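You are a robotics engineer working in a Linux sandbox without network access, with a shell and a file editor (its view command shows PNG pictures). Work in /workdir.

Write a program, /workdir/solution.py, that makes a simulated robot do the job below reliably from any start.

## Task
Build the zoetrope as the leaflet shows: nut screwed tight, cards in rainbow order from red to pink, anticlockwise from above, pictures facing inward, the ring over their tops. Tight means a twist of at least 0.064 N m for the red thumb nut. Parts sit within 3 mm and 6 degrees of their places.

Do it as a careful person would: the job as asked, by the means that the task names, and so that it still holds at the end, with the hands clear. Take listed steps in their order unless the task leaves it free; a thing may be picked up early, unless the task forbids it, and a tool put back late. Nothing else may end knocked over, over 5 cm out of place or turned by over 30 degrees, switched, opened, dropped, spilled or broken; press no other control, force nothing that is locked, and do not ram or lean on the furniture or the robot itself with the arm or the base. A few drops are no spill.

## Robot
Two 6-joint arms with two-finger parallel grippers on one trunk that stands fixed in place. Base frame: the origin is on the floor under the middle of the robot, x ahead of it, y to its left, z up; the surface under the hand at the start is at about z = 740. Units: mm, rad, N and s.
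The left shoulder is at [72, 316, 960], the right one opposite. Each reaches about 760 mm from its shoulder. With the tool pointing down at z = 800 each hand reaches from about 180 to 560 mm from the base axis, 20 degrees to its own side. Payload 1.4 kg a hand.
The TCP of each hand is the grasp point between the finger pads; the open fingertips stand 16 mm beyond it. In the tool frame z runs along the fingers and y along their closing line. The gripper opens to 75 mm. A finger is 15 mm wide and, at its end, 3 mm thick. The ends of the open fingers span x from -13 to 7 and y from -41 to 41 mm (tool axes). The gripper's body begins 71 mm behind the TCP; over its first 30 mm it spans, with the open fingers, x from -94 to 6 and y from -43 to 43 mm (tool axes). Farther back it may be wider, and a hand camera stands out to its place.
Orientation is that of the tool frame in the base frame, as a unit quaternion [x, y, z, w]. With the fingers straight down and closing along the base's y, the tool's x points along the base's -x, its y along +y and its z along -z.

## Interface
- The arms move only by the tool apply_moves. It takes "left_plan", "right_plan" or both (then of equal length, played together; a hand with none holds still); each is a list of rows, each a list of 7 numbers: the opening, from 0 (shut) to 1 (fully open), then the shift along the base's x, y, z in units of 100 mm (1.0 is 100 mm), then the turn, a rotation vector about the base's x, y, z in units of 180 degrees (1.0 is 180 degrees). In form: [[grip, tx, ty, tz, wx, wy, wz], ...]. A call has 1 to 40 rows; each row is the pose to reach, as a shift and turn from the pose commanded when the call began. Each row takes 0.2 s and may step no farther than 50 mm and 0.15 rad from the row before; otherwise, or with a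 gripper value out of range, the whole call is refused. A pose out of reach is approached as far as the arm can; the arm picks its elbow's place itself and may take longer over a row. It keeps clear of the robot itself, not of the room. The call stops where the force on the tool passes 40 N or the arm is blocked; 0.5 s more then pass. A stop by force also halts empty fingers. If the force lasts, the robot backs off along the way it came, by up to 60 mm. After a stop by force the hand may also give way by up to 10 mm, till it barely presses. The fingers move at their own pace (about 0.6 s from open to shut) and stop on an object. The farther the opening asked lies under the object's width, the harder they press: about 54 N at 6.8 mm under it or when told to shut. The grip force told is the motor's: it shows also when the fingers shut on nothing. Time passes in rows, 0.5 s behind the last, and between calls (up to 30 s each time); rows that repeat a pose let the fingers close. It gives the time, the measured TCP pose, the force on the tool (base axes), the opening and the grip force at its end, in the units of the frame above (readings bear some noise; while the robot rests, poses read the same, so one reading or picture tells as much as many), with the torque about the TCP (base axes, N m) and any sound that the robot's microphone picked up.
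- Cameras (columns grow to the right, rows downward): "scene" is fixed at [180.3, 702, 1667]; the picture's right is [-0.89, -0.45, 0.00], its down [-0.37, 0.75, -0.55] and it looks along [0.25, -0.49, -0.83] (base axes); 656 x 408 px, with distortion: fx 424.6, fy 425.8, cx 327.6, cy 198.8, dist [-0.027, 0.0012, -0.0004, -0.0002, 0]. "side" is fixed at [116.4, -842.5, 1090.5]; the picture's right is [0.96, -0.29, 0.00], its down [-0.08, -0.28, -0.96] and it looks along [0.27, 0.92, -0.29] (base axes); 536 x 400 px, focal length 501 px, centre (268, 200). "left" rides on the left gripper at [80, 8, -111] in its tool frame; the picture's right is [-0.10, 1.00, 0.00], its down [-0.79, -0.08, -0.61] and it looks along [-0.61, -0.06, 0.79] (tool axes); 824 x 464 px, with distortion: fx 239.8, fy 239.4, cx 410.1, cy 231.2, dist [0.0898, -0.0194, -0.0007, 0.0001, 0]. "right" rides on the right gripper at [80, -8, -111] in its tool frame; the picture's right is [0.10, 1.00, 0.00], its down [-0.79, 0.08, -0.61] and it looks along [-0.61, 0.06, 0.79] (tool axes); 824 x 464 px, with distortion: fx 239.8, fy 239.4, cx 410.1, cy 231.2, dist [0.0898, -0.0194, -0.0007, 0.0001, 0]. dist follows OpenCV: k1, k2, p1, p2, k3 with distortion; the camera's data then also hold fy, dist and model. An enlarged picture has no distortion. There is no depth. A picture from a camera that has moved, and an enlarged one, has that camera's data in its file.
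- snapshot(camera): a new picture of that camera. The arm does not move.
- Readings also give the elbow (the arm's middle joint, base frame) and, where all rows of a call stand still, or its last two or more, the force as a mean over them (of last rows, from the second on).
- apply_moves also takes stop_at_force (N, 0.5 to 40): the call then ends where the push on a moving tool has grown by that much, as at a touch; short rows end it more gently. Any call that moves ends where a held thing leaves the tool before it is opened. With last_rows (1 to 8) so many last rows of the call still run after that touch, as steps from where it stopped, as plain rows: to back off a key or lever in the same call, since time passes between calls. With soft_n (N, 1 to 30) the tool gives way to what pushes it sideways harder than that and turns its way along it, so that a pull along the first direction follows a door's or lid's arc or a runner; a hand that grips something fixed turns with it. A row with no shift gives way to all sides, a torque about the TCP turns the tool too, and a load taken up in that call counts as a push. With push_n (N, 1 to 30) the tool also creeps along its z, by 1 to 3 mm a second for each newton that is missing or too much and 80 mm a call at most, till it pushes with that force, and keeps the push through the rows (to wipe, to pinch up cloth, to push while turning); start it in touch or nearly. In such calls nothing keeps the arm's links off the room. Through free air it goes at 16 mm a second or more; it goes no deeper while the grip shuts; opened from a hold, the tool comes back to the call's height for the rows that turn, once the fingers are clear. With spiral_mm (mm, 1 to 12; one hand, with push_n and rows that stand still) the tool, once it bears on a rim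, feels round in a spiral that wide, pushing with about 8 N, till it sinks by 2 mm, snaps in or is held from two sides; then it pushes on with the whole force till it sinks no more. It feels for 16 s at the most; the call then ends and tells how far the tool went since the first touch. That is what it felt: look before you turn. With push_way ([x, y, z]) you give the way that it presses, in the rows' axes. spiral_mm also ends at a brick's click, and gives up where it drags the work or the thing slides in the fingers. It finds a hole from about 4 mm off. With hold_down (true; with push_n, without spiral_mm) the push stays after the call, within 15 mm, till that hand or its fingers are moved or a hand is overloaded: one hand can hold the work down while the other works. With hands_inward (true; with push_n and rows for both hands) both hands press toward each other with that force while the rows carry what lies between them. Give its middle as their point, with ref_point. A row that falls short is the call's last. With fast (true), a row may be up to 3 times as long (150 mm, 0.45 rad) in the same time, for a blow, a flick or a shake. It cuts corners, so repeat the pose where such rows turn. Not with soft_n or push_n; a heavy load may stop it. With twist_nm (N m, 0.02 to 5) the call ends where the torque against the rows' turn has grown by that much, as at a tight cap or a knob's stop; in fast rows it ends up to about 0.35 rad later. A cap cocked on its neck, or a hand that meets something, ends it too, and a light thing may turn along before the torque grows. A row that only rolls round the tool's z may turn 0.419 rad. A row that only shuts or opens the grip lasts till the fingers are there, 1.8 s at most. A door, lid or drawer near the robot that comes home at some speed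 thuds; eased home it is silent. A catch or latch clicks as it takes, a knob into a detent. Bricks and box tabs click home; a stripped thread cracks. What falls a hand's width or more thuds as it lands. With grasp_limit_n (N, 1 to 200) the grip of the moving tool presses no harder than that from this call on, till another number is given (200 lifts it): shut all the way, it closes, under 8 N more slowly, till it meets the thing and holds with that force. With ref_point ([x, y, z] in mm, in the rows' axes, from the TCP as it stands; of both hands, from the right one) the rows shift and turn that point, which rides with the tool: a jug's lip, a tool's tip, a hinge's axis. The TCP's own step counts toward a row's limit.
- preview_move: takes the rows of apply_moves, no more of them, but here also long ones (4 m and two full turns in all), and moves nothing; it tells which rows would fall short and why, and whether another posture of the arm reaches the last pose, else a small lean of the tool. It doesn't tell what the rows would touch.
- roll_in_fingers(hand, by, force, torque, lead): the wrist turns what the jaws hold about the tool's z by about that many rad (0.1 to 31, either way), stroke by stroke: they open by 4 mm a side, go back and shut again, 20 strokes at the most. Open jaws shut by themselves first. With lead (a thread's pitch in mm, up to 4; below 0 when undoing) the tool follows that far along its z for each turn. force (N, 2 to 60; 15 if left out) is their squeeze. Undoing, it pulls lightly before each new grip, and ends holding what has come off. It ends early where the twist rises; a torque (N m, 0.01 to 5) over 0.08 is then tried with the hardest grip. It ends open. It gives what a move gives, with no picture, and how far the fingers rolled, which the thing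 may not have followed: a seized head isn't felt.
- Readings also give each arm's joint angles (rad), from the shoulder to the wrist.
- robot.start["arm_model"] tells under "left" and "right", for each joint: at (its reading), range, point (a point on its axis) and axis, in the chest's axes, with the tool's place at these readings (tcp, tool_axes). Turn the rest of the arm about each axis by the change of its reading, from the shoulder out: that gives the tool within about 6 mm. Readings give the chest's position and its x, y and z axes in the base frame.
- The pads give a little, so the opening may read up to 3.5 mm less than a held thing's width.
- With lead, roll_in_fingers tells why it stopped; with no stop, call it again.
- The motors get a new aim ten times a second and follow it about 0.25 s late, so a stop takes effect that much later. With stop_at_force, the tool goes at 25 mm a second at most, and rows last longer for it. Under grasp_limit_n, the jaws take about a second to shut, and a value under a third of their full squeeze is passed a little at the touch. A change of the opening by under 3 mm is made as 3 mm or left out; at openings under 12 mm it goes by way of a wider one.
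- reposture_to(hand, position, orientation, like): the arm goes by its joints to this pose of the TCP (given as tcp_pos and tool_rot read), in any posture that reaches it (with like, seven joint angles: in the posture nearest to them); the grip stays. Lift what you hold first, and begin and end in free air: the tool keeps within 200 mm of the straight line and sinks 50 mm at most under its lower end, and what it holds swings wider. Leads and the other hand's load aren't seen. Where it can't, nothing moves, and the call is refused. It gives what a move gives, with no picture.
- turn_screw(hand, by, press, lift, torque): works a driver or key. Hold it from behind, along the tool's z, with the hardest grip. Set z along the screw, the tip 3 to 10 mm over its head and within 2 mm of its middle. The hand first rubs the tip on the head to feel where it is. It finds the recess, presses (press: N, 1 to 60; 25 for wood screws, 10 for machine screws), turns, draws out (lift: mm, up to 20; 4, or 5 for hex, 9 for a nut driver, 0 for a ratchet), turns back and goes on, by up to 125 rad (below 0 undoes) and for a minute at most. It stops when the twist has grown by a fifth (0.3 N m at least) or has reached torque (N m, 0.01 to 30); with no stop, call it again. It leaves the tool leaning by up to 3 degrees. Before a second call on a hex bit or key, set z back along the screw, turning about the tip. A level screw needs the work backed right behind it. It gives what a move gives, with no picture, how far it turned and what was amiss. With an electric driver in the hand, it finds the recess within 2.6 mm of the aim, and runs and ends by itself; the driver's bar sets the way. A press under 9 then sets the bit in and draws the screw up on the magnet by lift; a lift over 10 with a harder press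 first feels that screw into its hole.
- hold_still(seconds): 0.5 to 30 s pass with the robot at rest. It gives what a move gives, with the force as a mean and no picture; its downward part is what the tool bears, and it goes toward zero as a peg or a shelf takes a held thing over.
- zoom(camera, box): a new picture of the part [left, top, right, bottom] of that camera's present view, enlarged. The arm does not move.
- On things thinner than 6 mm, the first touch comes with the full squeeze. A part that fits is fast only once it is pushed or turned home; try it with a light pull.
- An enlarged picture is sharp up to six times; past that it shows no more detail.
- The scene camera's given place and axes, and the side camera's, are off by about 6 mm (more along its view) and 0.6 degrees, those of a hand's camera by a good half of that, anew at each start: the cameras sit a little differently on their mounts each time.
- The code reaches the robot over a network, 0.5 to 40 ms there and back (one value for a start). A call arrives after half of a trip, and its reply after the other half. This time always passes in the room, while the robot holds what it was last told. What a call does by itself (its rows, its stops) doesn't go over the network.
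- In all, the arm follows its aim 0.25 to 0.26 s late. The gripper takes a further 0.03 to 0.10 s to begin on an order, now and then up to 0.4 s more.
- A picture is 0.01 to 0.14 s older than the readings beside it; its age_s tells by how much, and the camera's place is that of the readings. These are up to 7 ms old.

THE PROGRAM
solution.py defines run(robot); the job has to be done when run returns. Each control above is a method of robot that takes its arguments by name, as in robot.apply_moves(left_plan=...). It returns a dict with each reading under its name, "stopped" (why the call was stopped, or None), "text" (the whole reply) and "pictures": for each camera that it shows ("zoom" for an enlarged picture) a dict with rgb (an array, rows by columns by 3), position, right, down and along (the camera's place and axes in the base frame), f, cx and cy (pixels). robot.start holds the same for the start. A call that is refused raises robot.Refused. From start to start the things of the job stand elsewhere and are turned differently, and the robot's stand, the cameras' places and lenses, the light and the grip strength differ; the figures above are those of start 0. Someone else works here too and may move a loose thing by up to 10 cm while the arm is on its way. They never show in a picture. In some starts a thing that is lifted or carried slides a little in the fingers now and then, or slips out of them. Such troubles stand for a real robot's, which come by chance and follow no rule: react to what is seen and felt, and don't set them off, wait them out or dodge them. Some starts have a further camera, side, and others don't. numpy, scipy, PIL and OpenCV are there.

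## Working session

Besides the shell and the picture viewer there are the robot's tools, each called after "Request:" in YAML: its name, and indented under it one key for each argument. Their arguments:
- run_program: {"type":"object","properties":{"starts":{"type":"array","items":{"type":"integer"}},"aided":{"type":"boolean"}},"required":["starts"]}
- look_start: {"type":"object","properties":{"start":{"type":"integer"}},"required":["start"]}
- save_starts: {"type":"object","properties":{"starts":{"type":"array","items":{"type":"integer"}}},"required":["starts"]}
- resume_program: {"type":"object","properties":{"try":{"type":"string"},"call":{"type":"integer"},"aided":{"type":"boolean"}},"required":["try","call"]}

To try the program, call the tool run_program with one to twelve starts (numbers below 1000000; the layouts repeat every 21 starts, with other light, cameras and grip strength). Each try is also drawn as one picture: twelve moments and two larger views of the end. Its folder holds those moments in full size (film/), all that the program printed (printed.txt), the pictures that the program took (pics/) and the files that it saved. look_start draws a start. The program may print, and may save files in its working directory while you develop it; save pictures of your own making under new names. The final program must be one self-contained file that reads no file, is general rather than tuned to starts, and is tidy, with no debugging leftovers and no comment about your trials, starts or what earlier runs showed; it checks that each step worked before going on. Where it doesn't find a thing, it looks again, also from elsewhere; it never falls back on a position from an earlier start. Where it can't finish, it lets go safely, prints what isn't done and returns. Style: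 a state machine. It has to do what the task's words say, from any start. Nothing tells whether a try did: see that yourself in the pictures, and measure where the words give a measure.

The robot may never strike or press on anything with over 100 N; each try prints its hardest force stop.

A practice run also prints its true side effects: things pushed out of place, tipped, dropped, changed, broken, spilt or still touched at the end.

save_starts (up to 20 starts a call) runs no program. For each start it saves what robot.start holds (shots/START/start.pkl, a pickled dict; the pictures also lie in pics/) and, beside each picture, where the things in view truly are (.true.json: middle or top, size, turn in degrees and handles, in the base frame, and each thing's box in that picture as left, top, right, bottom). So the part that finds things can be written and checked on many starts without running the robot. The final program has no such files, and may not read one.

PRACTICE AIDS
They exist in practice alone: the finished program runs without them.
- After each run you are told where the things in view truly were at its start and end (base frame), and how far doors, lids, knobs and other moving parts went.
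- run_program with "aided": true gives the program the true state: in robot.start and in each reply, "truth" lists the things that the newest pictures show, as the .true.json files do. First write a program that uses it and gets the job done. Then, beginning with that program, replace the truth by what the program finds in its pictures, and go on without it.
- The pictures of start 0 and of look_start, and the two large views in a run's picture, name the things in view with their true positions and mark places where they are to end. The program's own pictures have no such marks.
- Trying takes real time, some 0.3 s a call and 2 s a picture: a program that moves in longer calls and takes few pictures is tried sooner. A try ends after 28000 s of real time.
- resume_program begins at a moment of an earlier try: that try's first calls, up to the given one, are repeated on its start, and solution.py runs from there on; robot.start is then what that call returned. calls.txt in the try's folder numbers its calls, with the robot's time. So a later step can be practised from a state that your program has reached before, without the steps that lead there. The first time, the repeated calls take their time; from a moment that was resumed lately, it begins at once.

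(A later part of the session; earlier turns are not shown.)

```bash
cd /workdir && cat src/20_picture.py src/25_shapes.py
```

```text
# ---------------------------------------------------------------- pictures and edges

# Ways in which the colour changes when an outline is crossed outward. Weights that sum
# to zero act on logarithms, so shadows and colour casts do not show in them.
LIGHTER = np.array([1, 1, 1]) / 3
WARMER = np.array([1.0, 0, -1])
LESS_RED = np.array([-1.0, 1, 0])
LESS_BLUE = np.array([0.0, 1, -1])
WIDEST_VIEW = 1.8
# The squared number of spreads beyond which a fit is not believed.
UNLIKELY = 22


class Picture:
    """A picture from a hand camera, with its lens and its pose."""

    def __init__(self, data):
        self.image = cv2.GaussianBlur(data["rgb"].astype(np.float32), (0, 0), 0.7)
        self.height, self.width = self.image.shape[:2]
        self.read_pose = frame(data["position"], nearest_rotation([data[k] for k in ("right", "down", "along")]).T)
        self.focal = np.array([data["f"], data.get("fy", data["f"])])
        self.centre = np.array([data["cx"], data["cy"]]) - 0.5
        self.distortion = data.get("dist", [0] * 5)

    def locate(self):
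        """Works out the true pose and what the hand hides, by the arm's present calibration."""
        in_tool = self.arm.camera_in_tool()
        self.tool = self.arm.tool(self.joints)
        self.pose = self.tool @ in_tool
        self.blind, self.screens = [], []
        for corners in finger_corners(self.opening) + [body_corners(self.opening)]:
            seen = carry(inverse(in_tool), corners)
            self.blind.append(Hull(seen[:, :2] / seen[:, 2:]))

    def screened_by(self, things, subject=None):
        """Leaves out from now on what these things hide. The subject's main body hides nothing."""
        self.screens = [(solid, inverse(thing.pose) @ self.pose) for thing in things
                        for solid in thing.kind.solids[thing.kind.bodies if thing is subject else 0:]]
        return self

    def pixels(self, seen):
        """Pixel positions of points in the camera's frame."""
        depth = np.maximum(seen[..., 2], 1.0)
        x, y = seen[..., 0] / depth, seen[..., 1] / depth
        k1, k2, p1, p2, k3 = self.distortion
        r2 = x * x + y * y
        capped = np.minimum(r2, WIDEST_VIEW ** 2)
        gain = 1 + capped * (k1 + capped * (k2 + capped * k3))
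        bent = [x * gain + 2 * p1 * x * y + p2 * (r2 + 2 * x * x), y * gain + p1 * (r2 + 2 * y * y) + 2 * p2 * x * y]
        return np.stack(bent, -1) * self.focal + self.centre

    def pixel_of(self, point):
        return self.pixels(carry(inverse(self.pose), point))

    def on_table(self, pixel, z=TABLE + 8):
        """The point at a height that shows at a pixel."""
        slopes = np.zeros(2)
        for _ in range(20):
            slopes += (pixel - self.pixels(np.r_[slopes, 1] * 100)) / self.focal * 0.8
        ray = self.pose[:3, :3] @ np.r_[slopes, 1]
        return self.pose[:3, 3] + ray * (z - self.pose[2, 3]) / min(ray[2], -0.05)

    def shows(self, seen, margin=0.015):
        """Which points in the camera's frame are in clear view. With no margin, all but those well behind a thing."""
        slopes = seen[..., :2] / np.maximum(seen[..., 2:], 1.0)
        pixels = self.pixels(seen)
        shown = (seen[..., 2] > 20) & (np.linalg.norm(slopes, axis=-1) < WIDEST_VIEW)
        shown &= ((pixels > 3) & (pixels < (self.width - 4, self.height - 4))).all(-1)
        for hull in self.blind if margin is not None else []:
            shown &= hull.distance(slopes) > margin
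        for solid, camera in self.screens:
            shown &= ~solid.hides(camera[:3, 3], carry(camera, seen), -0.8 if margin is None else 1.2)
        return shown

    def sample(self, pixels):
        grid = pixels.reshape(len(pixels), -1, 2).astype(np.float32)
        colours = cv2.remap(self.image, grid, None, cv2.INTER_LINEAR, borderMode=cv2.BORDER_REPLICATE)
        return colours.reshape(*pixels.shape[:-1], 3)

    def colours(self, points):
        """Logarithmic colours at points of the room, and which of them are in view."""
        seen = carry(inverse(self.pose), points)
        return np.log(self.sample(self.pixels(seen)) + 6), self.shows(seen)

    def edge_offsets(self, pixels, normals, change, reach):
        """Distance to the best edge along each normal, and that edge's strength."""
        places = np.arange(-reach - 1.5, reach + 1.51, 0.5)
        across = pixels[:, None] + places[None, :, None] * normals[:, None]
        along = (normals[:, ::-1] * (1, -1))[:, None]
        profile = sum(self.sample(across + k * along) for k in (-1, 0, 1)) / 3
        if abs(change.sum()) < 1e-6:
            signal = np.log(profile + 10) @ change
        else:
            signal = profile @ change
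            signal /= np.abs(signal).max(1, keepdims=True) + 10
        slope, places = (signal[:, 3:] - signal[:, :-3]) / 1.5, (places[3:] + places[:-3]) / 2
        before, peak, after = slope[:, :-2], slope[:, 1:-1], slope[:, 2:]
        strength = np.where((peak >= before) & (peak >= after), peak, 0)
        offsets = places[1:-1] + 0.25 * (before - after) / np.minimum(before - 2 * peak + after, -1e-9)
        best = np.arange(len(pixels)), np.argmax(strength * np.exp(-0.5 * (places[1:-1] / (1.2 * reach)) ** 2), 1)
        return offsets[best], strength[best]


class Outline:
    """Points on an edge of a thing, their tangents, a point on the inner side, and the colour change."""

    def __init__(self, points, tangents, inner, change):
        self.points, self.change = np.array(points, float), change
        self.tangents = np.broadcast_to(np.array(tangents, float), self.points.shape)
        self.inner = np.broadcast_to(np.array(inner, float), self.points.shape)

    def only(self, keep):
        return Outline(self.points[keep], self.tangents[keep], self.inner[keep], self.change)


def joined(outlines):
    parts = [np.vstack([getattr(o, key) for o in outlines]) for key in ("points", "tangents", "inner")]
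    return Outline(*parts, outlines[0].change)


def segment(start, end, count, inner, change, margin=0.1):
    start, end = np.array(start, float), np.array(end, float)
    shares = np.linspace(margin, 1 - margin, count)[:, None] if count > 1 else np.array([[0.5]])
    return Outline(start + shares * (end - start), (end - start) / np.linalg.norm(end - start), inner, change)


def ring_points(radius, z, count, phase=0.0):
    angles = phase + (np.arange(count) + 0.5) * 2 * math.pi / count
    return np.c_[radius * np.cos(angles), radius * np.sin(angles), np.broadcast_to(z, count)]


def circle(radius, z, count, change):
    points = ring_points(radius, z, count)
    return Outline(points, np.cross(UP, points) / radius, (0, 0, z), change)


def turned(profile, eye, count, change):
    """Contour of a turned shape. Its profile runs up the outside, as corners (radius, z)."""
    profile, parts = np.array(profile, float), []
    spokes = ring_points(1, 0, count, heading(eye))
    runs = np.diff(profile, axis=0)
    normals = [run[1] * spokes - run[0] * UP for run in runs / np.linalg.norm(runs, axis=1)[:, None]]
    for (radius, z), before, after in zip(profile[1:], normals, normals[1:]):
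        points = radius * spokes + z * UP
        on_contour = ((eye - points) * before).sum(1) * ((eye - points) * after).sum(1) < 0
        parts.append(Outline(points, np.cross(UP, spokes), points - before - after, change).only(on_contour))
    return joined(parts)


def box_contour(size, eye, counts, change, odd_face=None):
    """Contour of a box that stands on the origin, leaving out a face of another colour."""
    half = np.array(size) / 2
    middle, parts = half * UP, []
    faces = {(axis, side): side * half[axis] * np.eye(3)[axis] for axis in range(3) for side in (-1, 1)}
    shown = [(axis, side) for axis, side in faces
             if side * (eye - middle)[axis] > half[axis] and (axis, side) != odd_face]
    for face, other in itertools.product(shown, faces):
        if other not in shown and other[0] != face[0]:
            axis = 3 - face[0] - other[0]
            point, run = middle + faces[face] + faces[other], faces[axis, 1]
            parts.append(segment(point - run, point + run, counts[axis], middle + faces[face], change,
                                 0.05 if half[axis] > 5 else 0.35))
    return joined(parts)


class Sighting:
    """Points of one thing, and the lines in one picture on which they were seen."""

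    def __init__(self, picture, points, targets, normals, expected=0):
        self.picture, self.expected = picture, expected
        self.points, self.targets, self.normals = points, targets, normals

    @classmethod
    def of_edges(cls, picture, in_camera, outlines, reach, margin=0.015):
        found, expected = [(np.zeros((0, 3)), np.zeros((0, 2)), np.zeros((0, 2)))], 0
        for outline in outlines(inverse(in_camera)[:3, 3]):
            outline = outline.only(picture.shows(carry(in_camera, outline.points), margin))
            if not len(outline.points):
                continue
            expected += len(outline.points)
            pixels, ahead, inner = (picture.pixels(carry(in_camera, p)) for p in (
                outline.points, outline.points + 0.2 * outline.tangents, outline.inner))
            normals = (ahead - pixels)[:, ::-1] * (1, -1)
            normals /= np.linalg.norm(normals, axis=1)[:, None] + 1e-9
            normals *= np.sign(((pixels - inner) * normals).sum(1))[:, None]
            offsets, strength = picture.edge_offsets(pixels, normals, outline.change, reach)
            keep = strength > 0.018
            found.append((outline.points[keep], (pixels + offsets[:, None] * normals)[keep], normals[keep]))
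        return cls(picture, *(np.vstack(part) for part in zip(*found)), expected)

    @classmethod
    def of_middle(cls, picture, pixel):
        return cls(picture, np.array([8 * UP] * 2), np.array([pixel] * 2), np.eye(2))

    def misses(self, in_camera, shift=0.0):
        return ((self.picture.pixels(carry(in_camera, self.points) + shift) - self.targets) * self.normals).sum(1)

    def linearised(self, in_camera):
        """The misses, and how they change with a small motion of the thing in its own frame."""
        misses = self.misses(in_camera)
        slopes = np.stack([self.misses(in_camera, 0.05 * in_camera[:3, k]) - misses for k in range(3)], 1) / 0.05
        return misses, np.c_[slopes, np.cross(self.points, slopes)]

    def normal_equations(self, in_camera, tolerance):
        """Robust least squares for such a motion."""
        misses, jacobian = self.linearised(in_camera)
        weights = 1 / (1 + (misses / tolerance) ** 2) ** 2 / (1 + len(misses) / 30) / max(0.4, tolerance / 2) ** 2
        return jacobian.T @ (jacobian * weights[:, None]), jacobian.T @ (misses * weights)

    def pulled(self, in_camera, step, prior, tolerances):
        """The small motion of the thing that suits the lines best, starting from `step`."""
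        for tolerance in tolerances:
            matrix, vector = self.normal_equations(in_camera @ nudge(step), tolerance)
            step = step - np.linalg.solve(matrix + prior, vector + prior @ step)
        return step

    def hits(self, in_camera, within):
        return int((np.abs(self.misses(in_camera)) < within).sum())


def firmness(spread, pivot):
    """Weights against small motions of a thing whose pose is good to `spread` at a point of it."""
    scaled = into_frame(frame(pivot)) / np.array(spread, float)[:, None]
    return scaled.T @ scaled


class Fit:
    """Pose of a thing by its edges, from a guess that is good to `spread` along the thing's axes.

    The edges are sought within `reach` mm of the guess, then of places round it. `shown` is
    the number of their points that are in view, and `share` the part of these that was met.
    """

    def __init__(self, picture, guess, outlines, spread, reach, margin=0.015, camera=None, pivot=(0, 0, 0)):
        in_camera = inverse(picture.pose if camera is None else camera) @ guess
        middle = np.vstack([outline.points for outline in outlines(inverse(in_camera)[:3, 3])]).mean(0)
        scale = picture.focal[0] / np.linalg.norm(carry(in_camera, middle))
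        prior, self.share = firmness(spread, pivot), -1.0
        for start in [np.zeros(3), *ring_points(reach, 0, 8, math.pi / 8)]:
            step = np.r_[start @ in_camera[:3, :3], 0, 0, 0]
            for pixels in np.geomspace(max(3.0, reach * scale * (0.6 if start.any() else 1)), 2.5, 5):
                sighting = Sighting.of_edges(picture, in_camera @ nudge(step), outlines, pixels, margin)
                step = sighting.pulled(in_camera, step, prior, (pixels, pixels / 2, pixels / 3))
            share = sighting.hits(in_camera @ nudge(step), max(1.2, 0.3 * scale)) / max(8, sighting.expected)
            if not start.any() or (share > self.share + 0.08 and step @ prior @ step < UNLIKELY):
                self.pose, self.step, self.share, self.shown = guess @ nudge(step), step, share, sighting.expected
            if self.share > 0.85:
                break


def best_fit(fits):
    """Of fits from ever less likely guesses, the first good one, or else one that is clearly the best."""
    best = None
    for fit in fits:
        if best is None or fit.share > best.share + 0.15:
            best = fit
        if best.share > 0.75:
            break
    return best


def finger_outlines(opening):
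    """Contour of both fingers as their own camera sees them."""
    parts = []
    for side in (-1, 1):
        def at(x, thick, z):
            return x, side * (opening / 2 + thick), z
        runs = [(at(5.44, 0.6, TIP), at(5.44, 2.2, TIP), 3), (at(5.44, 2.78, TIP), at(5.37, 7.67, -11.2), 10),
                (at(5.37, 7.67, -11.2), at(5.45, 21.73, -45), 8), (at(4.5, 0, TIP), at(-6, 0, 15.9), 5),
                (at(-7.05, 0, 15.87), at(-30.3, 0.52, -12), 10)]
        parts += [segment(a, b, count, at(0, 2, -5), LIGHTER) for a, b, count in runs]
    return lambda eye: [joined(parts)]


# ---------------------------------------------------------------- the parts' shapes
# Each part's frame has its origin under its middle and z up. A card's picture faces its y.

SLOT_APOTHEM, SLOT_LENGTH, SLOT_WIDTH, SLOT_DEPTH, DISC_TOP = 67.1, 46.6, 3.2, 15.0, 17.9
RACK_SIZE, RACK_SLOTS, RACK_FLOOR, RACK_PLAY = (270.0, 50.0, 18.0), (-99.0, -33.0, 33.0, 99.0), 5.0, 7 * DEG
CARD_SIZE = (46.0, 2.75, 85.0)
SPINDLE_TIP = 115.0


def stand_outlines(eye):
    return [turned([(0, 0), (60.8, 0), (62, 1.2), (62, 12.4), (60.8, 13.6), (14, 28)], eye, 144, -WARMER)]


def turntable_outlines(eye):
    return [turned([(0, 0), (76, 0), (77, 1), (77, 16.8), (75.9, 17.9), (0, 17.9)], eye, 48, LESS_BLUE)]


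def slot_pose(index):
    """A slot's mouth in the turntable's frame, turned as its card is to stand."""
    return upright(0, 0, DISC_TOP, index * math.pi / 4) @ upright(SLOT_APOTHEM, 0, 0, math.pi / 2)


def slot_outlines(indices):
    corners = np.array([(-1, -1, 0), (1, -1, 0), (1, 1, 0), (-1, 1, 0)]) * (SLOT_LENGTH / 2, SLOT_WIDTH / 2, 0)
    outline = joined([segment(*carry(slot_pose(index), corners[[i, i - 1]]), (2, 8)[i % 2], slot_pose(index)[:3, 3],
                              LIGHTER, (0.35, 0.04)[i % 2]) for index in indices for i in range(4)])
    return lambda eye: [outline]


def ring_outlines(eye):
    return [turned([(68, 0), (79, 0), (79.5, 0.5), (79.5, 15), (78.5, 16), (59.5, 16), (58.6, 15.1), (58.6, 0),
                    (68, 0)], eye, 48, LIGHTER)]


def collar_outlines(eye):
    return [turned([(0, 0), (10.1, 0), (10.75, 0.65), (10.75, 11.35), (10.1, 12), (0, 12)], eye, 24, -WARMER)]


def nut_outlines(eye):
    return [turned([(0, 4.7), (13.35, 4.7), (13.35, 12.9), (12.65, 14), (0, 14)], eye, 64, LESS_RED)]


def rack_outlines(eye):
    return [box_contour(RACK_SIZE, eye, (16, 4, 2), -WARMER)]


def card_outlines(change):
    return lambda eye: [box_contour(CARD_SIZE, eye, (10, 3, 16), change, (1, 1))]


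def drum(*profile):
    """A convex turned shape, given its corners as (radius, z)."""
    return Hull(np.vstack([ring_points(1.02 * radius, z, 16) for radius, z in profile]))


def block(length, width, height):
    return Hull(box_corners((-length / 2, length / 2), (-width / 2, width / 2), (0, height)))


def hoop(inner, outer, height):
    """A ring as convex pieces."""
    rims = [ring_points(radius, z, 12) for radius in (inner, 1.03 * outer) for z in (0, height)]
    return [Hull([rim[i - k] for rim in rims for k in (0, 1)]) for i in range(12)]


def lathe(*profile):
    """Points on a turned shape, given its corners as (radius, z)."""
    points = []
    for start, end in zip(profile, profile[1:]):
        for radius, z in np.linspace(start, end, 2 + int(math.dist(start, end) / 8)):
            points.append(ring_points(radius, z, max(6, int(radius))))
    return np.vstack(points)


def slab(length, width, height):
    """Points on the top and the sides of a box that stands on the origin."""
    spans = [np.linspace(low, high, 2 + int((high - low) / 8))
             for low, high in ((-length / 2, length / 2), (-width / 2, width / 2), (0, height))]
    points = box_corners(*spans)
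    return points[(np.abs(points) >= np.array([length / 2, width / 2, height]) - 0.01).any(1)]


class Kind:
    """How a kind of thing looks and how it is held.

    The first `bodies` of its solids carry its outlines. The fingers close on `width`,
    with their tips at the height `floor`.
    """

    def __init__(self, material, radii, outlines, surface, solids, width=0.0, floor=0.0, bodies=1):
        self.material, (self.inner, self.outer) = material, radii
        self.outlines, self.surface, self.solids, self.bodies = outlines, surface, solids, bodies
        self.width, self.floor = width, floor
        self.height = surface[:, 2].max()
        self.corners = np.vstack([solid.corners for solid in solids])


KINDS = {
    "stand": Kind("wood", (0, 62), stand_outlines,
                  lathe((62, 0), (62, 13), (14, 28), (14, 40), (4, 40), (4, SPINDLE_TIP)),
                  [drum((62, 0), (62, 13), (14, 28)), drum((14, 28), (14, 40)), drum((4, 40), (4, SPINDLE_TIP))],
                  8, 75),
    "turntable": Kind("white", (0, 77), turntable_outlines, lathe((77, 0), (77, 18), (16, 18), (16, 40), (4, 40)),
                      [drum((77, 0), (77, 18)), drum((16, 18), (16, 40))], 32, 22),
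    "ring": Kind("black", (58, 80), ring_outlines, lathe((58, 0), (58, 16), (80, 16), (80, 0)),
                 hoop(58, 80, 16), 21, 3, bodies=12),
    "collar": Kind("brass", (3, 11), collar_outlines, lathe((11, 0), (11, 12), (4, 12)),
                   [drum((11, 0), (11, 12))], 22, 3),
    "nut": Kind("red", (0, 14), nut_outlines, lathe((9, 0), (14, 4), (14, 14), (3, 14)),
                [drum((9, 0), (14, 4), (14, 14))], 28, 4),
    "rack": Kind("wood", (0, 137), rack_outlines, slab(*RACK_SIZE), [block(*RACK_SIZE)]),
    "card": Kind(None, (0, 23), None, slab(*CARD_SIZE), [block(*CARD_SIZE)], 3, 65),
}


class Thing:
    """A thing and its pose. The things of one `group` stand on each other and move as one."""

    def __init__(self, name, pose):
        self.name, self.kind, self.pose = name, KINDS[name], pose
        self.label, self.colour, self.group = name, None, [self]

    @property
    def place(self):
        return self.pose[:3, 3]

    @property
    def resting(self):
        """Its pose, with its group set upright on the table."""
        base = self.group[0].pose
        return level(base, TABLE) @ inverse(base) @ self.pose

    @property
    def surface(self):
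        return carry(self.pose, self.kind.surface)

    def move_to(self, pose):
        motion = pose @ inverse(self.pose)
        for member in self.group:
            member.pose = motion @ member.pose

    def leave(self):
        if self is not self.group[0]:
            self.group.remove(self)
            self.group = [self]

    def join(self, other, pose):
        """Comes to stand on another thing, at a pose in that one's frame."""
        self.leave()
        self.pose, self.group = other.pose @ pose, other.group
        self.group.append(self)
```

```bash
cd /workdir && cat src/30_chart.py src/40_calibration.py
```

```text
# ---------------------------------------------------------------- finding things by colour

CELL = 3.0
GRID = np.stack(np.broadcast_arrays(np.arange(240, 830, CELL)[:, None], np.arange(-560, 800, CELL), TABLE + 8), -1)
# From logarithms of red, green and blue to a tone: red over green, green over blue, brightness.
TO_TONE = np.array([[1, -1, 0], [0, 1, -1], [1 / 3, 1 / 3, 1 / 3]]).T
# Tones of the materials against the table's: lower and upper bounds.
MATERIALS = {
    "table": ((-0.05, -0.09, -0.8), (0.06, 0.09, 0.5)),
    "wood": ((0.14, 0.10, -0.8), (0.42, 0.48, 0.6)),
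    "brass": ((0.04, 0.42, -1.6), (0.42, 2.5, 0.6)),
    "red": ((0.55, -0.6, -1.6), (2.5, 0.2, 0.5)),
    "white": ((-0.2, -0.36, -0.6), (-0.05, -0.13, 0.9)),
    "black": ((-0.25, -0.55, -3.0), (0.02, -0.12, -0.65)),
}


def table_tone(tones, start):
    """The commonest tone near a first guess."""
    centre = np.array(start[:2])
    for width in (0.15, 0.1, 0.06, 0.04, 0.03):
        weights = np.exp(-0.5 * ((tones[:, :2] - centre) ** 2).sum(1) / width ** 2) + 1e-12
        centre = weights @ tones[:, :2] / weights.sum()
    return np.r_[centre, np.percentile(tones[weights >= 0.5 * weights.max(), 2], 60)]


def is_made_of(material, tones):
    low, high = MATERIALS[material]
    return ((tones > low) & (tones < high)).all(-1)


def annulus(inner, outer):
    span = np.arange(-math.ceil(outer / CELL), math.ceil(outer / CELL) + 1) * CELL
    radii = np.hypot(span[:, None], span)
    return ((radii >= inner) & (radii <= outer)).astype(np.float32)


def peaks(score, least, spacing):
    """Places and heights of the highest separate peaks."""
    score, found = score.copy(), []
    while score.max() > least and len(found) < 6:
        place = GRID[np.unravel_index(score.argmax(), score.shape)]
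        distances = np.linalg.norm(GRID - place, axis=-1)
        top = (distances < spacing / 2) & (score > 0.92 * score.max())
        found.append((GRID[top].mean(0), float(score.max())))
        score[distances < spacing] = 0
    return found


class Chart:
    """A picture laid flat on the table, sorted by material."""

    def __init__(self, picture, height=0.0):
        colours, self.shown = picture.colours(GRID + height * UP)
        self.tones = colours @ TO_TONE
        middle = self.shown & (GRID[..., 0] > 320) & (GRID[..., 0] < 640)
        rays = picture.pose[:3, 3] - GRID
        self.steepness = (rays[..., 2] / np.linalg.norm(rays, axis=-1)) ** 4
        if middle.sum() > 300:
            picture.arm.table_tone = table_tone(self.tones[middle][::3], picture.arm.table_tone)
        self.tones -= picture.arm.table_tone

    def share(self, material, kernel):
        """The material's share under a kernel, and how much of the kernel is in view."""
        kernel = kernel / kernel.sum()
        matter = (is_made_of(material, self.tones) & self.shown).astype(np.float32)
        total, seen = (cv2.filter2D(m, -1, kernel, borderType=cv2.BORDER_CONSTANT)
                       for m in (matter, self.shown.astype(np.float32)))
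        return total / np.maximum(seen, 0.05), seen

    def find(self, kind, least, bare=True):
        """Where a round thing lies, on the bare table or among others."""
        material, inner, outer = kind.material, kind.inner, kind.outer
        inside, seen = self.share(material, annulus(inner, outer))
        around, around_seen = self.share("table", annulus(outer + 12, outer + 24))
        beyond = self.share(material, annulus(outer + 2, outer + 14))[0]
        score = (inside - beyond) * (np.clip(around / 0.6, 0, 1) ** 2 if bare else 1)
        score *= np.clip(seen / 0.7, 0, 1) * np.clip(around_seen / 0.5, 0, 1)
        return peaks(score, least, max(24.0, 1.5 * outer))


def table_room(pictures, things):
    """For each cell, how far it is from the table's edge and from whatever else is on it but the things."""
    charts = [Chart(picture, -8.0) for picture in pictures]
    weights = [chart.shown * chart.steepness for chart in charts]
    bare = sum(w * is_made_of("table", chart.tones) for w, chart in zip(weights, charts)) > 0.4 * sum(weights) + 1e-3
    bare = cv2.morphologyEx(bare.astype(np.uint8), cv2.MORPH_OPEN, np.ones((5, 5), np.uint8))
    _, labels, sizes, _ = cv2.connectedComponentsWithStats(bare)
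    main = np.argwhere((sizes[:, cv2.CC_STAT_AREA] > 1500)[labels] & (bare > 0))
    top = cv2.fillConvexPoly(np.zeros_like(bare), cv2.convexHull(main[:, ::-1].astype(np.int32)), 1)
    for thing in things:
        local = np.abs(carry(inverse(thing.pose), GRID)[..., :2])
        if thing.name == "rack":
            bare |= (local < np.array(RACK_SIZE[:2]) / 2 + 45).all(-1)
        else:
            bare |= np.linalg.norm(local, axis=-1) < thing.kind.outer + 25
    usable = cv2.morphologyEx(bare, cv2.MORPH_CLOSE, np.ones((9, 9), np.uint8)) & top
    return cv2.distanceTransform(np.pad(usable, 1), cv2.DIST_L2, 5)[1:-1, 1:-1] * CELL


# ---------------------------------------------------------------- telling the cards apart

# The cards in rainbow order, with their tones against white.
RAINBOW = {"red": (1.1, 0.13), "orange": (0.64, 1.07), "yellow": (0.21, 1.3), "green": (-0.59, 0.68),
           "teal": (-0.87, 0.0), "blue": (-0.3, -0.55), "purple": (0.5, -0.75), "pink": (0.5, -0.2)}
WHITE = np.array([-0.1, -0.22])
FACE = box_corners(np.arange(-15, 16, 3), (0,), np.arange(21, 80, 2))


def read_face(card, pictures, things):
    """A card's tone, and a number that is above zero if its picture faces its y."""
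    readings, weights = [np.zeros(3)], [1e-9]
    for picture in pictures:
        colours, shown = picture.screened_by(things, card).colours(carry(card.pose, FACE))
        if shown.mean() > 0.9:
            eye = carry(inverse(card.pose), picture.pose[:3, 3]) - FACE.mean(0)
            tones = (colours[shown] @ TO_TONE - picture.arm.table_tone)[:, :2] - WHITE
            strength = np.linalg.norm(tones, axis=1)
            pictured = np.median(strength) < 0.55 * np.percentile(strength, 96)
            side = np.sign(eye[1]) * (1 if pictured else -1)
            readings.append(np.r_[tones[strength >= np.percentile(strength, 93)].mean(0), side])
            weights.append((1e5 * abs(eye[1]) / np.linalg.norm(eye) ** 3) ** 3)
    reading = np.average(readings, 0, weights)
    return reading[:2], reading[2]


def name_cards(cards, pictures, things):
    """Gives each card its colour and turns its frame to its picture."""
    tones, sides = zip(*(read_face(card, pictures, things) for card in cards))
    misses = np.linalg.norm(np.array(tones)[:, None] - np.array(list(RAINBOW.values())), axis=-1)
    for index, choice in zip(*linear_sum_assignment(misses ** 2)):
        card, colour = cards[index], list(RAINBOW)[choice]
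        if misses[index, choice] > 0.6 * np.linalg.norm(RAINBOW[colour]) or abs(sides[index]) < 0.3:
            raise Trouble(f"the {colour} card is not clearly seen")
        card.colour, card.label = colour, colour + " card"
        card.pose = card.pose @ upright(0, 0, 0, 0 if sides[index] > 0 else math.pi)


def card_change(colour):
    """How the colour changes from a card to the pale things behind it."""
    change = np.linalg.solve(TO_TONE.T, np.r_[np.array([0.1, 0.15]) - RAINBOW[colour], 0])
    return 1.2 * change / np.linalg.norm(change)


# ---------------------------------------------------------------- a card seen edge on

CORNER_NOISE = 0.07 * DEG
# Either a card is where it was last seen, or it has slid: the share of its spread, and what counts against that.
STAYED_OR_SLID = ((0.2, 0.0), (1.0, 1.0))


def colour_steps(picture, pixels, change, width):
    """The sharp changes of colour in a strip along pixels half a pixel apart, and what speaks for each as its first edge."""
    across = (pixels[-1] - pixels[0])[::-1] * (1, -1) / math.dist(pixels[-1], pixels[0])
    strip = picture.sample(pixels[:, None] + np.outer(range(-width, width + 1, 2), across))
    profiles = np.log((strip[:, :-2] + strip[:, 1:-1] + strip[:, 2:]) / 3 + 25)
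    sharp = (profiles[10:-6] - profiles[6:-10]) / 2 - (profiles[16:] - profiles[:-16]) / 8
    strength = np.sqrt(np.clip(sharp @ change, 0, None) * np.linalg.norm(sharp, axis=-1)).max(1)
    distances = np.abs(np.arange(len(strength))[:, None] - np.arange(len(strength)))
    grain, passed = 1.7 * np.percentile(strength, 75) + 0.005, 0.0
    tops = np.flatnonzero((strength >= (strength * (distances < 8)).max(1)) & (strength > grain))
    for top in sorted(tops[np.argsort(-strength[tops])[:4]]):
        weight = np.clip(strength - 0.6 * strength[top], 0, None) * (distances[top] < 4)
        merit = min(20.0, 11 * math.log(strength[top] / grain))
        yield weight @ pixels[8:-8] / weight.sum(), merit - passed
        passed += max(0.0, merit - 7)


def card_corners(picture, in_camera, change):
    """Where the narrow side of a card may begin, may bend into the top, and the top may end: misses, slopes and merits."""
    side, half, top = math.copysign(1, inverse(in_camera)[0, 3]), CARD_SIZE[0] / 2, CARD_SIZE[2]
    runs = [([(half, 50), (half, 0), (half, -34)], change, 4),
            ([(half, top - 22), (half, top), (half - 14, top)], LIGHTER, 2),
            ([(16 - half, top), (-half, top), (-18 - half, top)], change, 6)]
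    for run, *edge in runs:
        points = np.array([(side * x, 0, z) for x, z in run])
        start, corner, end = picture.pixels(carry(in_camera, points))
        pixels = np.vstack([np.linspace(a, b, max(12, int(2 * math.dist(a, b))), endpoint=False)
                            for a, b in ((start, corner), (corner, end))])
        steps = colour_steps(picture, pixels, *edge) if picture.shows(carry(in_camera, points[1:2]), None)[0] else []
        yield [(*Sighting(picture, points[1:2], target[None], (end - start)[None] / math.dist(start, end))
                .linearised(in_camera), merit) for target, merit in steps]


def card_step(picture, pose, change, covariance):
    """The card's small motion in its plane, by the likeliest choice of corners. Any corner may be left out."""
    noise = (CORNER_NOISE * picture.focal[0]) ** 2 * np.eye(3)
    options = [[(0.0, np.zeros(6), 0.0), *corner] for corner in card_corners(picture, inverse(picture.pose) @ pose, change)]

    def judged(choice, share, doubt):
        misses, jacobian, merits = (np.vstack(part) for part in zip(*choice))
        spread = share ** 2 * jacobian @ covariance @ jacobian.T + noise
        pulls = np.linalg.solve(spread, misses)
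        cost = doubt - merits.sum() + math.log(np.linalg.det(spread)) + 10 * math.log(1 + (misses * pulls).sum() / 9)
        return cost, -share ** 2 * covariance @ jacobian.T @ pulls[:, 0]

    return min((judged(choice, *case) for choice in itertools.product(*options) for case in STAYED_OR_SLID),
               key=lambda verdict: verdict[0])[1]


def fit_card(picture, card, guesses, across, within, pivot):
    """The best fit of a card by its long edges and its corners.

    `across` is the spread of its shift across its plane and of its lean and turn, `within`
    that of its shift along its width and height and of its turn in its plane.
    """
    change, spread = card_change(card.colour), (1e-3, across[0], 1e-3, across[1], 1e-5, across[2])
    in_plane = np.linalg.inv(firmness((within[0], 1e-3, within[1], 1e-5, within[2], 1e-5), pivot))

    def fitted(guess):
        pose = Fit(picture, guess, card_outlines(change), spread, 5, 0.005, pivot=pivot).pose
        pose = pose @ nudge(card_step(picture, pose, change, in_plane))
        return Fit(picture, pose, card_outlines(change), spread, 2, 0.005, pivot=pivot)

    return best_fit(map(fitted, guesses))
# ---------------------------------------------------------------- calibration

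# How far a single view may stray from the calibrated arm.
VIEW_SPREAD = np.r_[[0.7] * 3, [0.15 * DEG] * 3]
ROUND_PARTS = {"stand": 1, "turntable": 1, "ring": 1, "nut": 1, "collar": 2}


class Adjustment:
    """Fits both arms' faults and the things' places on the table to many pictures at once."""

    def __init__(self, arms, pictures):
        self.arms, self.pictures = arms, pictures
        self.strays = np.zeros((len(pictures), 6))
        self.slopes = [self.fault_slopes(picture) for picture in pictures]

    @staticmethod
    def camera(picture, faults=None):
        return picture.arm.tool(picture.joints, faults) @ picture.arm.camera_in_tool(faults)

    def fault_slopes(self, picture):
        back, size = inverse(self.camera(picture)), FAULT_SPREAD * 0.01
        moved = [back @ self.camera(picture, picture.arm.faults + change) for change in np.diag(size)]
        return np.array([difference(np.eye(4), pose) for pose in moved]).T / size

    def relocate(self):
        for picture, stray in zip(self.pictures, self.strays):
            picture.locate()
            picture.pose = picture.pose @ nudge(stray)

    def improve(self, things, sightings, tolerance):
        """One step of robust least squares on sightings given as (picture, thing, sighting)."""
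        count = len(FAULT_SPREAD)
        spread = np.r_[np.tile(FAULT_SPREAD, 2), np.tile(VIEW_SPREAD, len(self.pictures)),
                       np.ravel([(100, 100, 0.1 if thing.name == "rack" else 1e-4) for thing in things])]
        state = np.r_[self.arms[0].faults, self.arms[1].faults, self.strays.ravel(), np.zeros(3 * len(things))]
        matrix, vector = np.diag(1 / spread ** 2), state / spread ** 2
        first_thing = 2 * count + self.strays.size
        for view, index, sighting in sightings:
            picture = self.pictures[view]
            in_camera = inverse(picture.pose) @ things[index].pose
            a, b = sighting.normal_equations(in_camera, tolerance)
            by_camera = -into_frame(in_camera)
            slopes = np.c_[by_camera @ self.slopes[view], by_camera, np.eye(6)[:, [0, 1, 5]]]
            terms = np.r_[self.arms.index(picture.arm) * count + np.arange(count),
                          2 * count + 6 * view + np.arange(6), first_thing + 3 * index + np.arange(3)]
            matrix[np.ix_(terms, terms)] += slopes.T @ a @ slopes
            vector[terms] += slopes.T @ b
        state = state - np.linalg.solve(matrix, vector)
        self.arms[0].faults, self.arms[1].faults = state[:count], state[count:2 * count]
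        self.strays = state[2 * count:first_thing].reshape(-1, 6)
        for thing, (x, y, yaw) in zip(things, state[first_thing:].reshape(-1, 3)):
            thing.pose = thing.pose @ upright(x, y, 0, yaw)
        self.relocate()

    def fit_edges(self, things, reaches):
        """Tells, for each thing, how many of its edge points were met."""
        for reach in reaches:
            sightings = []
            for (view, picture), (index, thing) in itertools.product(enumerate(self.pictures), enumerate(things)):
                sighting = Sighting.of_edges(picture, inverse(picture.pose) @ thing.pose, thing.kind.outlines, reach)
                if len(sighting.points) >= max(6, 0.4 * sighting.expected):
                    sightings.append((view, index, sighting))
            for tolerance in (reach / 1.5, reach / 3):
                self.improve(things, sightings, tolerance)
        hits = np.zeros(len(things))
        for view, index, sighting in sightings:
            hits[index] += sighting.hits(inverse(self.pictures[view].pose) @ things[index].pose, 1.0)
        return hits


def clusters(spots, radius):
    """Middles and weights of the groups among (place, score) pairs, the best first."""
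    spots, groups = list(spots), []
    while spots:
        places, weights = np.array([p for p, _ in spots]), np.array([s for _, s in spots]) ** 3
        near = np.linalg.norm(places[:, None] - places, axis=-1) < radius
        members = near[np.argmax(near @ weights)]
        groups.append((np.average(places[members], 0, weights[members]), weights[members].sum()))
        spots = [spot for spot, taken in zip(spots, members) if not taken]
    return groups


def find_racks(charts, stand):
    """The long wooden bars."""
    weights = [chart.shown * chart.steepness for chart in charts]
    votes = [is_made_of("wood", chart.tones) * 1.0 - is_made_of("table", chart.tones) for chart in charts]
    evidence = (sum(w * v for w, v in zip(weights, votes)) / (sum(weights) + 0.05)).astype(np.float32)
    evidence[np.linalg.norm(GRID - stand.place, axis=-1) < 75] = -1
    span = np.arange(-54, 55) * CELL
    angles, scores = np.arange(0, 180, 3) * DEG, []
    for angle in angles:
        along = np.abs(span[:, None] * math.cos(angle) + span * math.sin(angle))
        across = np.abs(span * math.cos(angle) - span[:, None] * math.sin(angle))
        inside, rim = (along < 135) & (across < 25), (along < 155) & (across < 40)
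        kernel = (inside * 2.0 - rim) / inside.sum()
        scores.append(cv2.filter2D(evidence, -1, kernel.astype(np.float32), borderType=cv2.BORDER_CONSTANT))
    best, turned = np.max(scores, 0), np.argmax(scores, 0)
    racks = []
    while len(racks) < 2 and best.max() > 0.5:
        index = np.unravel_index(best.argmax(), best.shape)
        racks.append(Thing("rack", upright(*GRID[index][:2], TABLE, angles[turned[index]])))
        local = np.abs(carry(inverse(racks[-1].pose), GRID))
        best[(local[..., 0] < 220) & (local[..., 1] < 50)] = 0
    return racks


def calibrate(arms, pictures):
    """Calibrates both arms on the things that the pictures show, and returns those things."""
    adjustment = Adjustment(arms, pictures)
    charts = [Chart(picture) for picture in pictures]
    things, sightings = [], []
    for name in ("stand", "turntable", "ring", "nut"):
        spots = [(view, *spot) for view, chart in enumerate(charts) for spot in chart.find(KINDS[name], 0.4)[:1]]
        for middle, _ in clusters([spot[1:] for spot in spots], 90)[:1]:
            sightings += [(view, len(things), Sighting.of_middle(pictures[view], pictures[view].pixel_of(place)))
                          for view, place, _ in spots if apart(place, middle) < 130]
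            things.append(Thing(name, upright(*middle[:2])))
    for tolerance in (40, 25, 15, 10, 7, 5, 4):
        adjustment.improve(things, sightings, tolerance)
    adjustment.fit_edges(things, (14, 9, 6))
    charts, things = [Chart(picture) for picture in pictures], []
    for name, count in ROUND_PARTS.items():
        spots = [spot for chart in charts for spot in chart.find(KINDS[name], 0.55)]
        things += [Thing(name, upright(*middle[:2])) for middle, _ in clusters(spots, 20)[:count]]
    if things and things[0].name == "stand":
        things += find_racks(charts, things[0])
    hits = adjustment.fit_edges(things, (8, 5, 3, 2))
    for arm in arms:
        arm.note_pitch()
    return [thing for thing, count in zip(things, hits) if count >= 12]


def calibrate_fingers(arm, picture):
    """Finds where the camera sits against the fingers."""
    fit = Fit(picture, np.eye(4), finger_outlines(picture.opening), [3.0] * 3 + [1e-4] * 3, 6, None,
              arm.camera_in_tool())
    if fit.share > 0.4:
        arm.camera_shift = arm.camera_shift - fit.pose[:3, 3]
```

```bash
cd /workdir && cat src/50_bench.py
```

```text
# ---------------------------------------------------------------- moving and looking among the things

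# Views of the survey: bearing from the arm's base toward its own side, radius, height, tilt, roll.
SURVEY = {
    "left": [(28, 360, 1000, 5, 0), (12, 450, 930, 0, -90), (0, 450, 950, 10, 0), (0, 330, 1000, 0, 0),
             (-30, 400, 925, 0, 85), (-28, 450, 950, 10, 20), (-38, 330, 990, 0, 0), (-48, 430, 930, 0, -40),
             (-22, 440, 925, 0, -80)],
    "right": [(5, 330, 1000, 0, 0), (-5, 440, 925, 0, 85), (-12, 450, 950, 10, 0), (-32, 330, 990, 0, 0),
              (-42, 470, 950, 15, -10), (-48, 430, 930, 0, -40), (-22, 440, 925, 0, -80)],
}
WELL_SEEN = 0.5
# How loosely a card stands across its plane and within it (see fit_card).
IN_RACK, IN_SLOT = ((4, 0.04, 0.025), (3, 1.2, 0.008)), ((0.5, 0.03, 0.01), (0.5, 4, 0.005))
IN_FINGERS, REGRIPPED = ((0.4, 0.01, 0.003), (1.8, 3.5, 0.035)), ((0.4, 0.01, 0.003), (5, 3.5, 0.05))
# At this height over the table, a hand or its load clears whatever may have been put in its way.
CRUISING_HEIGHT = SPINDLE_TIP + 10


class Bench:
    """The things on the table, ways for the hands among them, and looks at them."""

    def __init__(self, arms):
        self.arms, self.things, self.unseen, self.room = arms, [], [], None
        self.rim_to_slots = np.zeros(3)

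    def named(self, name):
        return [thing for thing in self.things if thing.name == name]

    def nearest_arms(self, point):
        return sorted(self.arms, key=lambda arm: arm.distance(point))

    def holder(self, thing):
        return next((arm for arm in self.arms if arm.load in thing.group), None)

    def obstacles(self, skip=()):
        return np.vstack([np.zeros((1, 3))] + [thing.surface for thing in self.things
                                               if thing not in skip and not self.holder(thing)])

    def places(self, room, every=5):
        """Places on the table, every so many cells, that have this much of it all round them."""
        return GRID[::every, ::every][self.room[::every, ::every] > room] - 8 * UP

    # -- ways

    @staticmethod
    def gap(solids, pose, obstacles):
        """Least distance of solids that ride on a pose from the obstacles."""
        near = carry(inverse(pose), obstacles[np.linalg.norm(obstacles - pose[:3, 3], axis=1) < 280])
        return min(solid.distance(near).min(initial=100.0) for solid in solids)

    @staticmethod
    def headroom(solids, pose):
        return min(carry(pose, solid.corners)[:, 2].min() for solid in solids) - TABLE

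    def travel(self, arm, goal, grip=None):
        """Takes the hand and its load to a pose by the lowest way that is clear. The grip changes on the way down."""
        end = arm.solve(goal)
        if end is None:
            raise Trouble(f"the {arm.name} arm cannot reach its next pose")
        self.park(self.arms[1 - self.arms.index(arm)])
        grip, obstacles = arm.grip if grip is None else grip, self.obstacles()
        load = [Hull(carry(arm.hold, solid.corners)) for solid in arm.load.kind.solids] if arm.load else []
        before = hand_solids(round(arm.opening)) + load
        after = before if arm.load else hand_solids(round(grip))

        def room(solids, pose):
            return min(self.gap(solids, pose, obstacles), self.headroom(solids, pose) - 12)

        def slack(stations):
            poses, across = [arm.tool(joints) for joints in arm.through(stations, 14)], len(arm.through(stations[:2], 14))
            return min((room(before if row < across else after, pose)
                        - min(18, *(gap + 0.15 * apart(pose[:3, 3], at) for at, gap in ends))
                        for row, pose in enumerate(poses)), default=0)

        ends, ways = [(pose[:3, 3], room(solids, pose) - 2) for solids, pose in ((before, arm.aimed), (after, goal))], []
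        far = apart(arm.aimed[:3, 3], goal[:3, 3]) > 60
        heights = [pose[2, 3] + far * max(0, CRUISING_HEIGHT - self.headroom(before, pose)) for pose in (arm.aimed, goal)]
        for lift in (0, 25, 50, 80, 110, 140, 180, 220):
            stations = [arm.above(joints, max(height, min(heights) + lift))
                        for joints, height in zip((arm.aim, end), heights)] + [end]
            ways.append((slack(stations), stations))
            if ways[-1][0] >= 0:
                break
        least, stations = max(ways, key=lambda way: way[0])
        if least < -8:
            raise Trouble(f"the {arm.name} hand has no clear way")
        arm.parked, arm.way_out, low = False, None, far and self.headroom(after, goal) < 60
        if low or grip != arm.grip:
            arm.go_through(stations[:2])
            stations = stations[2:]
        if low:
            self.glance(arm, goal[:3, 3])
        arm.go_through(stations, grip)

    def park(self, arm):
        if not arm.parked:
            arm.go_through([arm.above(arm.aim, 990), arm.within_reach(arm.polar(arm.side * 45 * DEG, 300, 990))])
            arm.parked, arm.way_out = True, None

    def view(self, arm, bearing, radius, z, tilt=0.0, roll=0.0):
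        """A picture from high up, with the arm well short of its full stretch."""
        pose = arm.polar(bearing, np.clip(radius, 230, 470), z, tilt, roll)
        self.travel(arm, arm.tool(arm.within_reach(pose)), FULL_OPENING)
        return arm.snapshot()

    # -- the survey

    def survey(self, aside):
        """Calibrates the arms and finds the table and all things on it, with the views turned by an angle."""
        pictures = []
        for arm in self.arms:
            for bearing, radius, z, tilt, roll in SURVEY[arm.name]:
                pictures.append(self.view(arm, arm.side * bearing * DEG + aside, radius, z, tilt * DEG,
                                          arm.side * roll * DEG))
                if len(pictures) % 3 == 1 and not arm.camera_shift.any():
                    calibrate_fingers(arm, arm.close_up(carry(arm.pose, box_corners((-20, 8), (-62, 62), (-45, 28)))))
        for picture in pictures:
            picture.locate()
        self.things = calibrate(self.arms, pictures)
        missing = [name for name, count in {**ROUND_PARTS, "rack": 2}.items() if len(self.named(name)) < count]
        if missing:
            raise Trouble("not found: " + ", ".join(missing))
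        room = table_room(pictures, self.things)
        for rack in self.named("rack"):
            arm = self.nearest_arms(rack.place)[0]
            pictures.append(self.view(arm, arm.bearing(rack.place) + aside, arm.distance(rack.place) - 70, 930, 12 * DEG))
            for along in RACK_SLOTS:
                self.things.append(Thing("card", np.eye(4)))
                self.things[-1].join(rack, frame((along, 0, RACK_FLOOR)))
        name_cards(self.named("card"), pictures, self.things)
        self.room = room

    # -- looks

    def close_up(self, arm, thing, border=14.0):
        """An enlarged picture of a thing, without what the others hide."""
        for holder in self.arms:
            if holder.load:
                holder.load.move_to(holder.pose @ holder.hold)
        middle = thing.surface.mean(0)
        spokes = thing.surface - middle
        spokes *= 1 + border / np.linalg.norm(spokes, axis=1, keepdims=True)
        return arm.close_up(middle + spokes).screened_by(self.things, thing)

    def look(self, arm, thing, reach=8.0, least=0.38):
        """Corrects the pose of a thing, and of all that it stands with. Tells whether it was there.

        The farther it is from where it was expected, the more of its outline has to be met.
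        """
        picture = self.close_up(arm, thing, reach + 6)
        depth = 0.8 if thing.name in ("rack", "nut") else 2.0
        spread = (reach, reach, depth, 0.005, 0.005, 0.03 if thing.name == "rack" else 1e-4)
        fit = Fit(picture, thing.resting, thing.kind.outlines, spread, reach)
        if thing.name == "turntable" and len(thing.group) > 1 and fit.share > 0.3:
            fit = self.fit_slots(picture, thing, fit)
        there = fit.share > least + min(0.12, 0.03 * apart(fit.pose[:3, 3], thing.place))
        if there:
            thing.move_to(fit.pose)
        return there

    def peek(self, arm, thing):
        """Corrects the pose of a thing that is mostly hidden by the load, by what shows of it."""
        fit = Fit(self.close_up(arm, thing), thing.pose, thing.kind.outlines, (2, 2, 0.3, 1e-3, 1e-3, 1e-4), 4)
        if fit.share > WELL_SEEN:
            thing.move_to(fit.pose)
        elif fit.shown > 8:
            self.confirm(arm, thing)

    def fit_slots(self, picture, turntable, rim):
        """Refines the fit of the mounted turntable on its empty slots, or by what they told when last seen."""
        cards = [thing for thing in turntable.group if thing.colour]
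        empty = [index for index in range(8)
                 if all(apart(carry(turntable.pose @ slot_pose(index), UP), card.place) > 20 for card in cards)]

        def brightness(yaw):
            middles = np.vstack([carry(slot_pose(index), np.outer(range(-22, 23, 4), (1, 0, 0))) for index in empty])
            colours, shown = picture.colours(carry(rim.pose @ upright(0, 0, 0, yaw), middles))
            return colours[shown].mean() if shown.sum() > 2 else np.inf

        for widest in ((5, 22) if cards else (22,)) if empty else ():
            guess = rim.pose @ upright(0, 0, 0, min(np.linspace(-widest, widest, 45) * DEG, key=brightness))
            slots = Fit(picture, guess, slot_outlines(empty), (1.5, 1.5, 1.5, 0.008, 0.008, 0.03), 2)
            if slots.share > 0.8 and slots.shown > 9:
                self.rim_to_slots = slots.pose[:3, 3] - rim.pose[:3, 3]
                return slots
        rim.pose = shifted(rim.pose, self.rim_to_slots)
        return rim

    def standing_card(self, arm, card, across, within):
        """The pose in which a card is seen to stand, leaning either way in its slot, or None."""
        guesses = [level(card.pose) @ tipped(7 * UP, tip) for tip in (0, RACK_PLAY, -RACK_PLAY)]
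        fit = fit_card(self.close_up(arm, card), card, guesses, across, within, 7 * UP)
        return fit.pose if fit.share > WELL_SEEN else None

    def look_at_load(self, arm, looseness=IN_FINGERS):
        """Measures how the load sits in the fingers. A card can only have slid and turned between them."""
        thing, picture, kind = arm.load, self.close_up(arm, arm.load, 10.0), arm.load.kind
        pivot, depth, arm.firm = (kind.floor + 6) * UP, kind.height - kind.floor, False
        if thing.colour:
            plane = np.array([(1, 0, 1), (0, 1, 0), (1, 0, 1)])
            pinched = picture.tool @ frame(arm.hold[:3, 3] * plane[0], nearest_rotation(arm.hold[:3, :3] * plane))
            fit = fit_card(picture, thing, [pinched], *looseness, pivot)
        else:
            fit = best_fit(Fit(picture, raised(picture.tool @ arm.hold, -slide), kind.outlines,
                               (3, 3, 3, 0.02, 0.05, 1e-4), 5, 0.005, pivot=pivot) for slide in np.arange(0, depth, 6))
        if fit.share < WELL_SEEN:
            raise Trouble(f"the {thing.label} does not sit well in the fingers")
        arm.hold = inverse(picture.tool) @ fit.pose
        arm.firm = carry(inverse(arm.hold), FINGERTIPS)[:, 2].min() < kind.floor + depth / 2
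        if not arm.firm and not thing.colour:
            raise Trouble(f"the {thing.label} has slid in the fingers")

    # -- things that are not where they were

    def glance(self, arm, place):
        """Makes sure that no part has come to lie near a place unseen."""
        chart = Chart(arm.snapshot())
        for name in ROUND_PARTS:
            loose = [thing for thing in self.named(name) if thing is thing.group[0] and not self.holder(thing)]
            for spot, _ in chart.find(KINDS[name], 0.55) if loose else ():
                if apart(spot, place) < 220 and all(apart(spot, thing.place) > 18 + thing.kind.outer / 5
                                                    for thing in self.named(name)):
                    thing = min(loose, key=lambda thing: apart(thing.place, spot))
                    before = thing.place
                    if self.found_at(arm, thing, upright(*spot[:2])) and apart(before, thing.place) > 10:
                        raise Trouble(f"the {thing.label} has been moved")

    def found_at(self, arm, thing, pose):
        before = thing.pose
        thing.move_to(pose)
        if self.look(arm, thing, 12.0, WELL_SEEN):
            return True
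        thing.move_to(before)
        return False

    def find_in(self, picture, thing):
        """Seeks a thing in a wide picture. Tells whether it was found."""
        height, yaw = thing.resting[2, 3], heading(thing.pose[:3, 0])
        chart = Chart(picture, height - TABLE)
        if thing.name == "rack":
            guesses = [upright(*rack.place, yaw + wrap(heading(rack.pose[:3, 0]) - yaw, math.pi))
                       for rack in find_racks([chart], self.named("stand")[0])]
        else:
            guesses = [upright(*place[:2], height, yaw)
                       for place, _ in chart.find(thing.kind, 0.2) + chart.find(thing.kind, 0.3, False)]
        twins = [other for other in self.named(thing.name) if other is not thing]
        return any(self.found_at(picture.arm, thing, guess)
                   for guess in [thing.resting] + sorted(guesses, key=lambda pose: apart(pose[:3, 3], thing.place))
                   if all(apart(guess[:3, 3], twin.place) > 20 or twin in thing.group for twin in twins))

    def free_arm(self, point):
        return next(arm for arm in self.nearest_arms(point) if not arm.load)

    def find_again(self, thing):
        """Looks for a thing from ever other places."""
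        arm = self.free_arm(thing.place)
        for bearing, short, z in ((0, 90, 960), (14, 140, 980), (-14, 140, 980), (0, 0, 960), (35, 90, 980),
                                  (-35, 90, 980)):
            radius = arm.distance(thing.place) - short
            if self.find_in(self.view(arm, arm.bearing(thing.place) + bearing * DEG, radius, z, 12 * DEG), thing):
                return
        raise Trouble(f"the {thing.label} is not to be seen")

    def follow(self, arm, thing, reach=8.0):
        """Looks at a thing that the hand has just left, and if it does not show from there, from elsewhere."""
        if not self.look(arm, thing, reach):
            self.find_again(thing)

    def confirm(self, arm, thing):
        """Looks at a thing. If it is not there, it is noted as unseen and the step is given up."""
        if not self.look(arm, thing):
            self.unseen.append(thing)
            raise Trouble(f"the {thing.label} is not where it was")

    def sight(self, arm, thing):
        """Confirms a thing, or a card and what it stands in. Returns the pose in which it is seen."""
        self.confirm(arm, next(base for base in thing.group if base.name in ("rack", "turntable")) if thing.colour else thing)
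        pose = self.standing_card(arm, thing, *IN_RACK) if thing.colour else thing.pose
        if pose is None:
            raise Trouble(f"the {thing.label} is not in its slot")
        return pose
```

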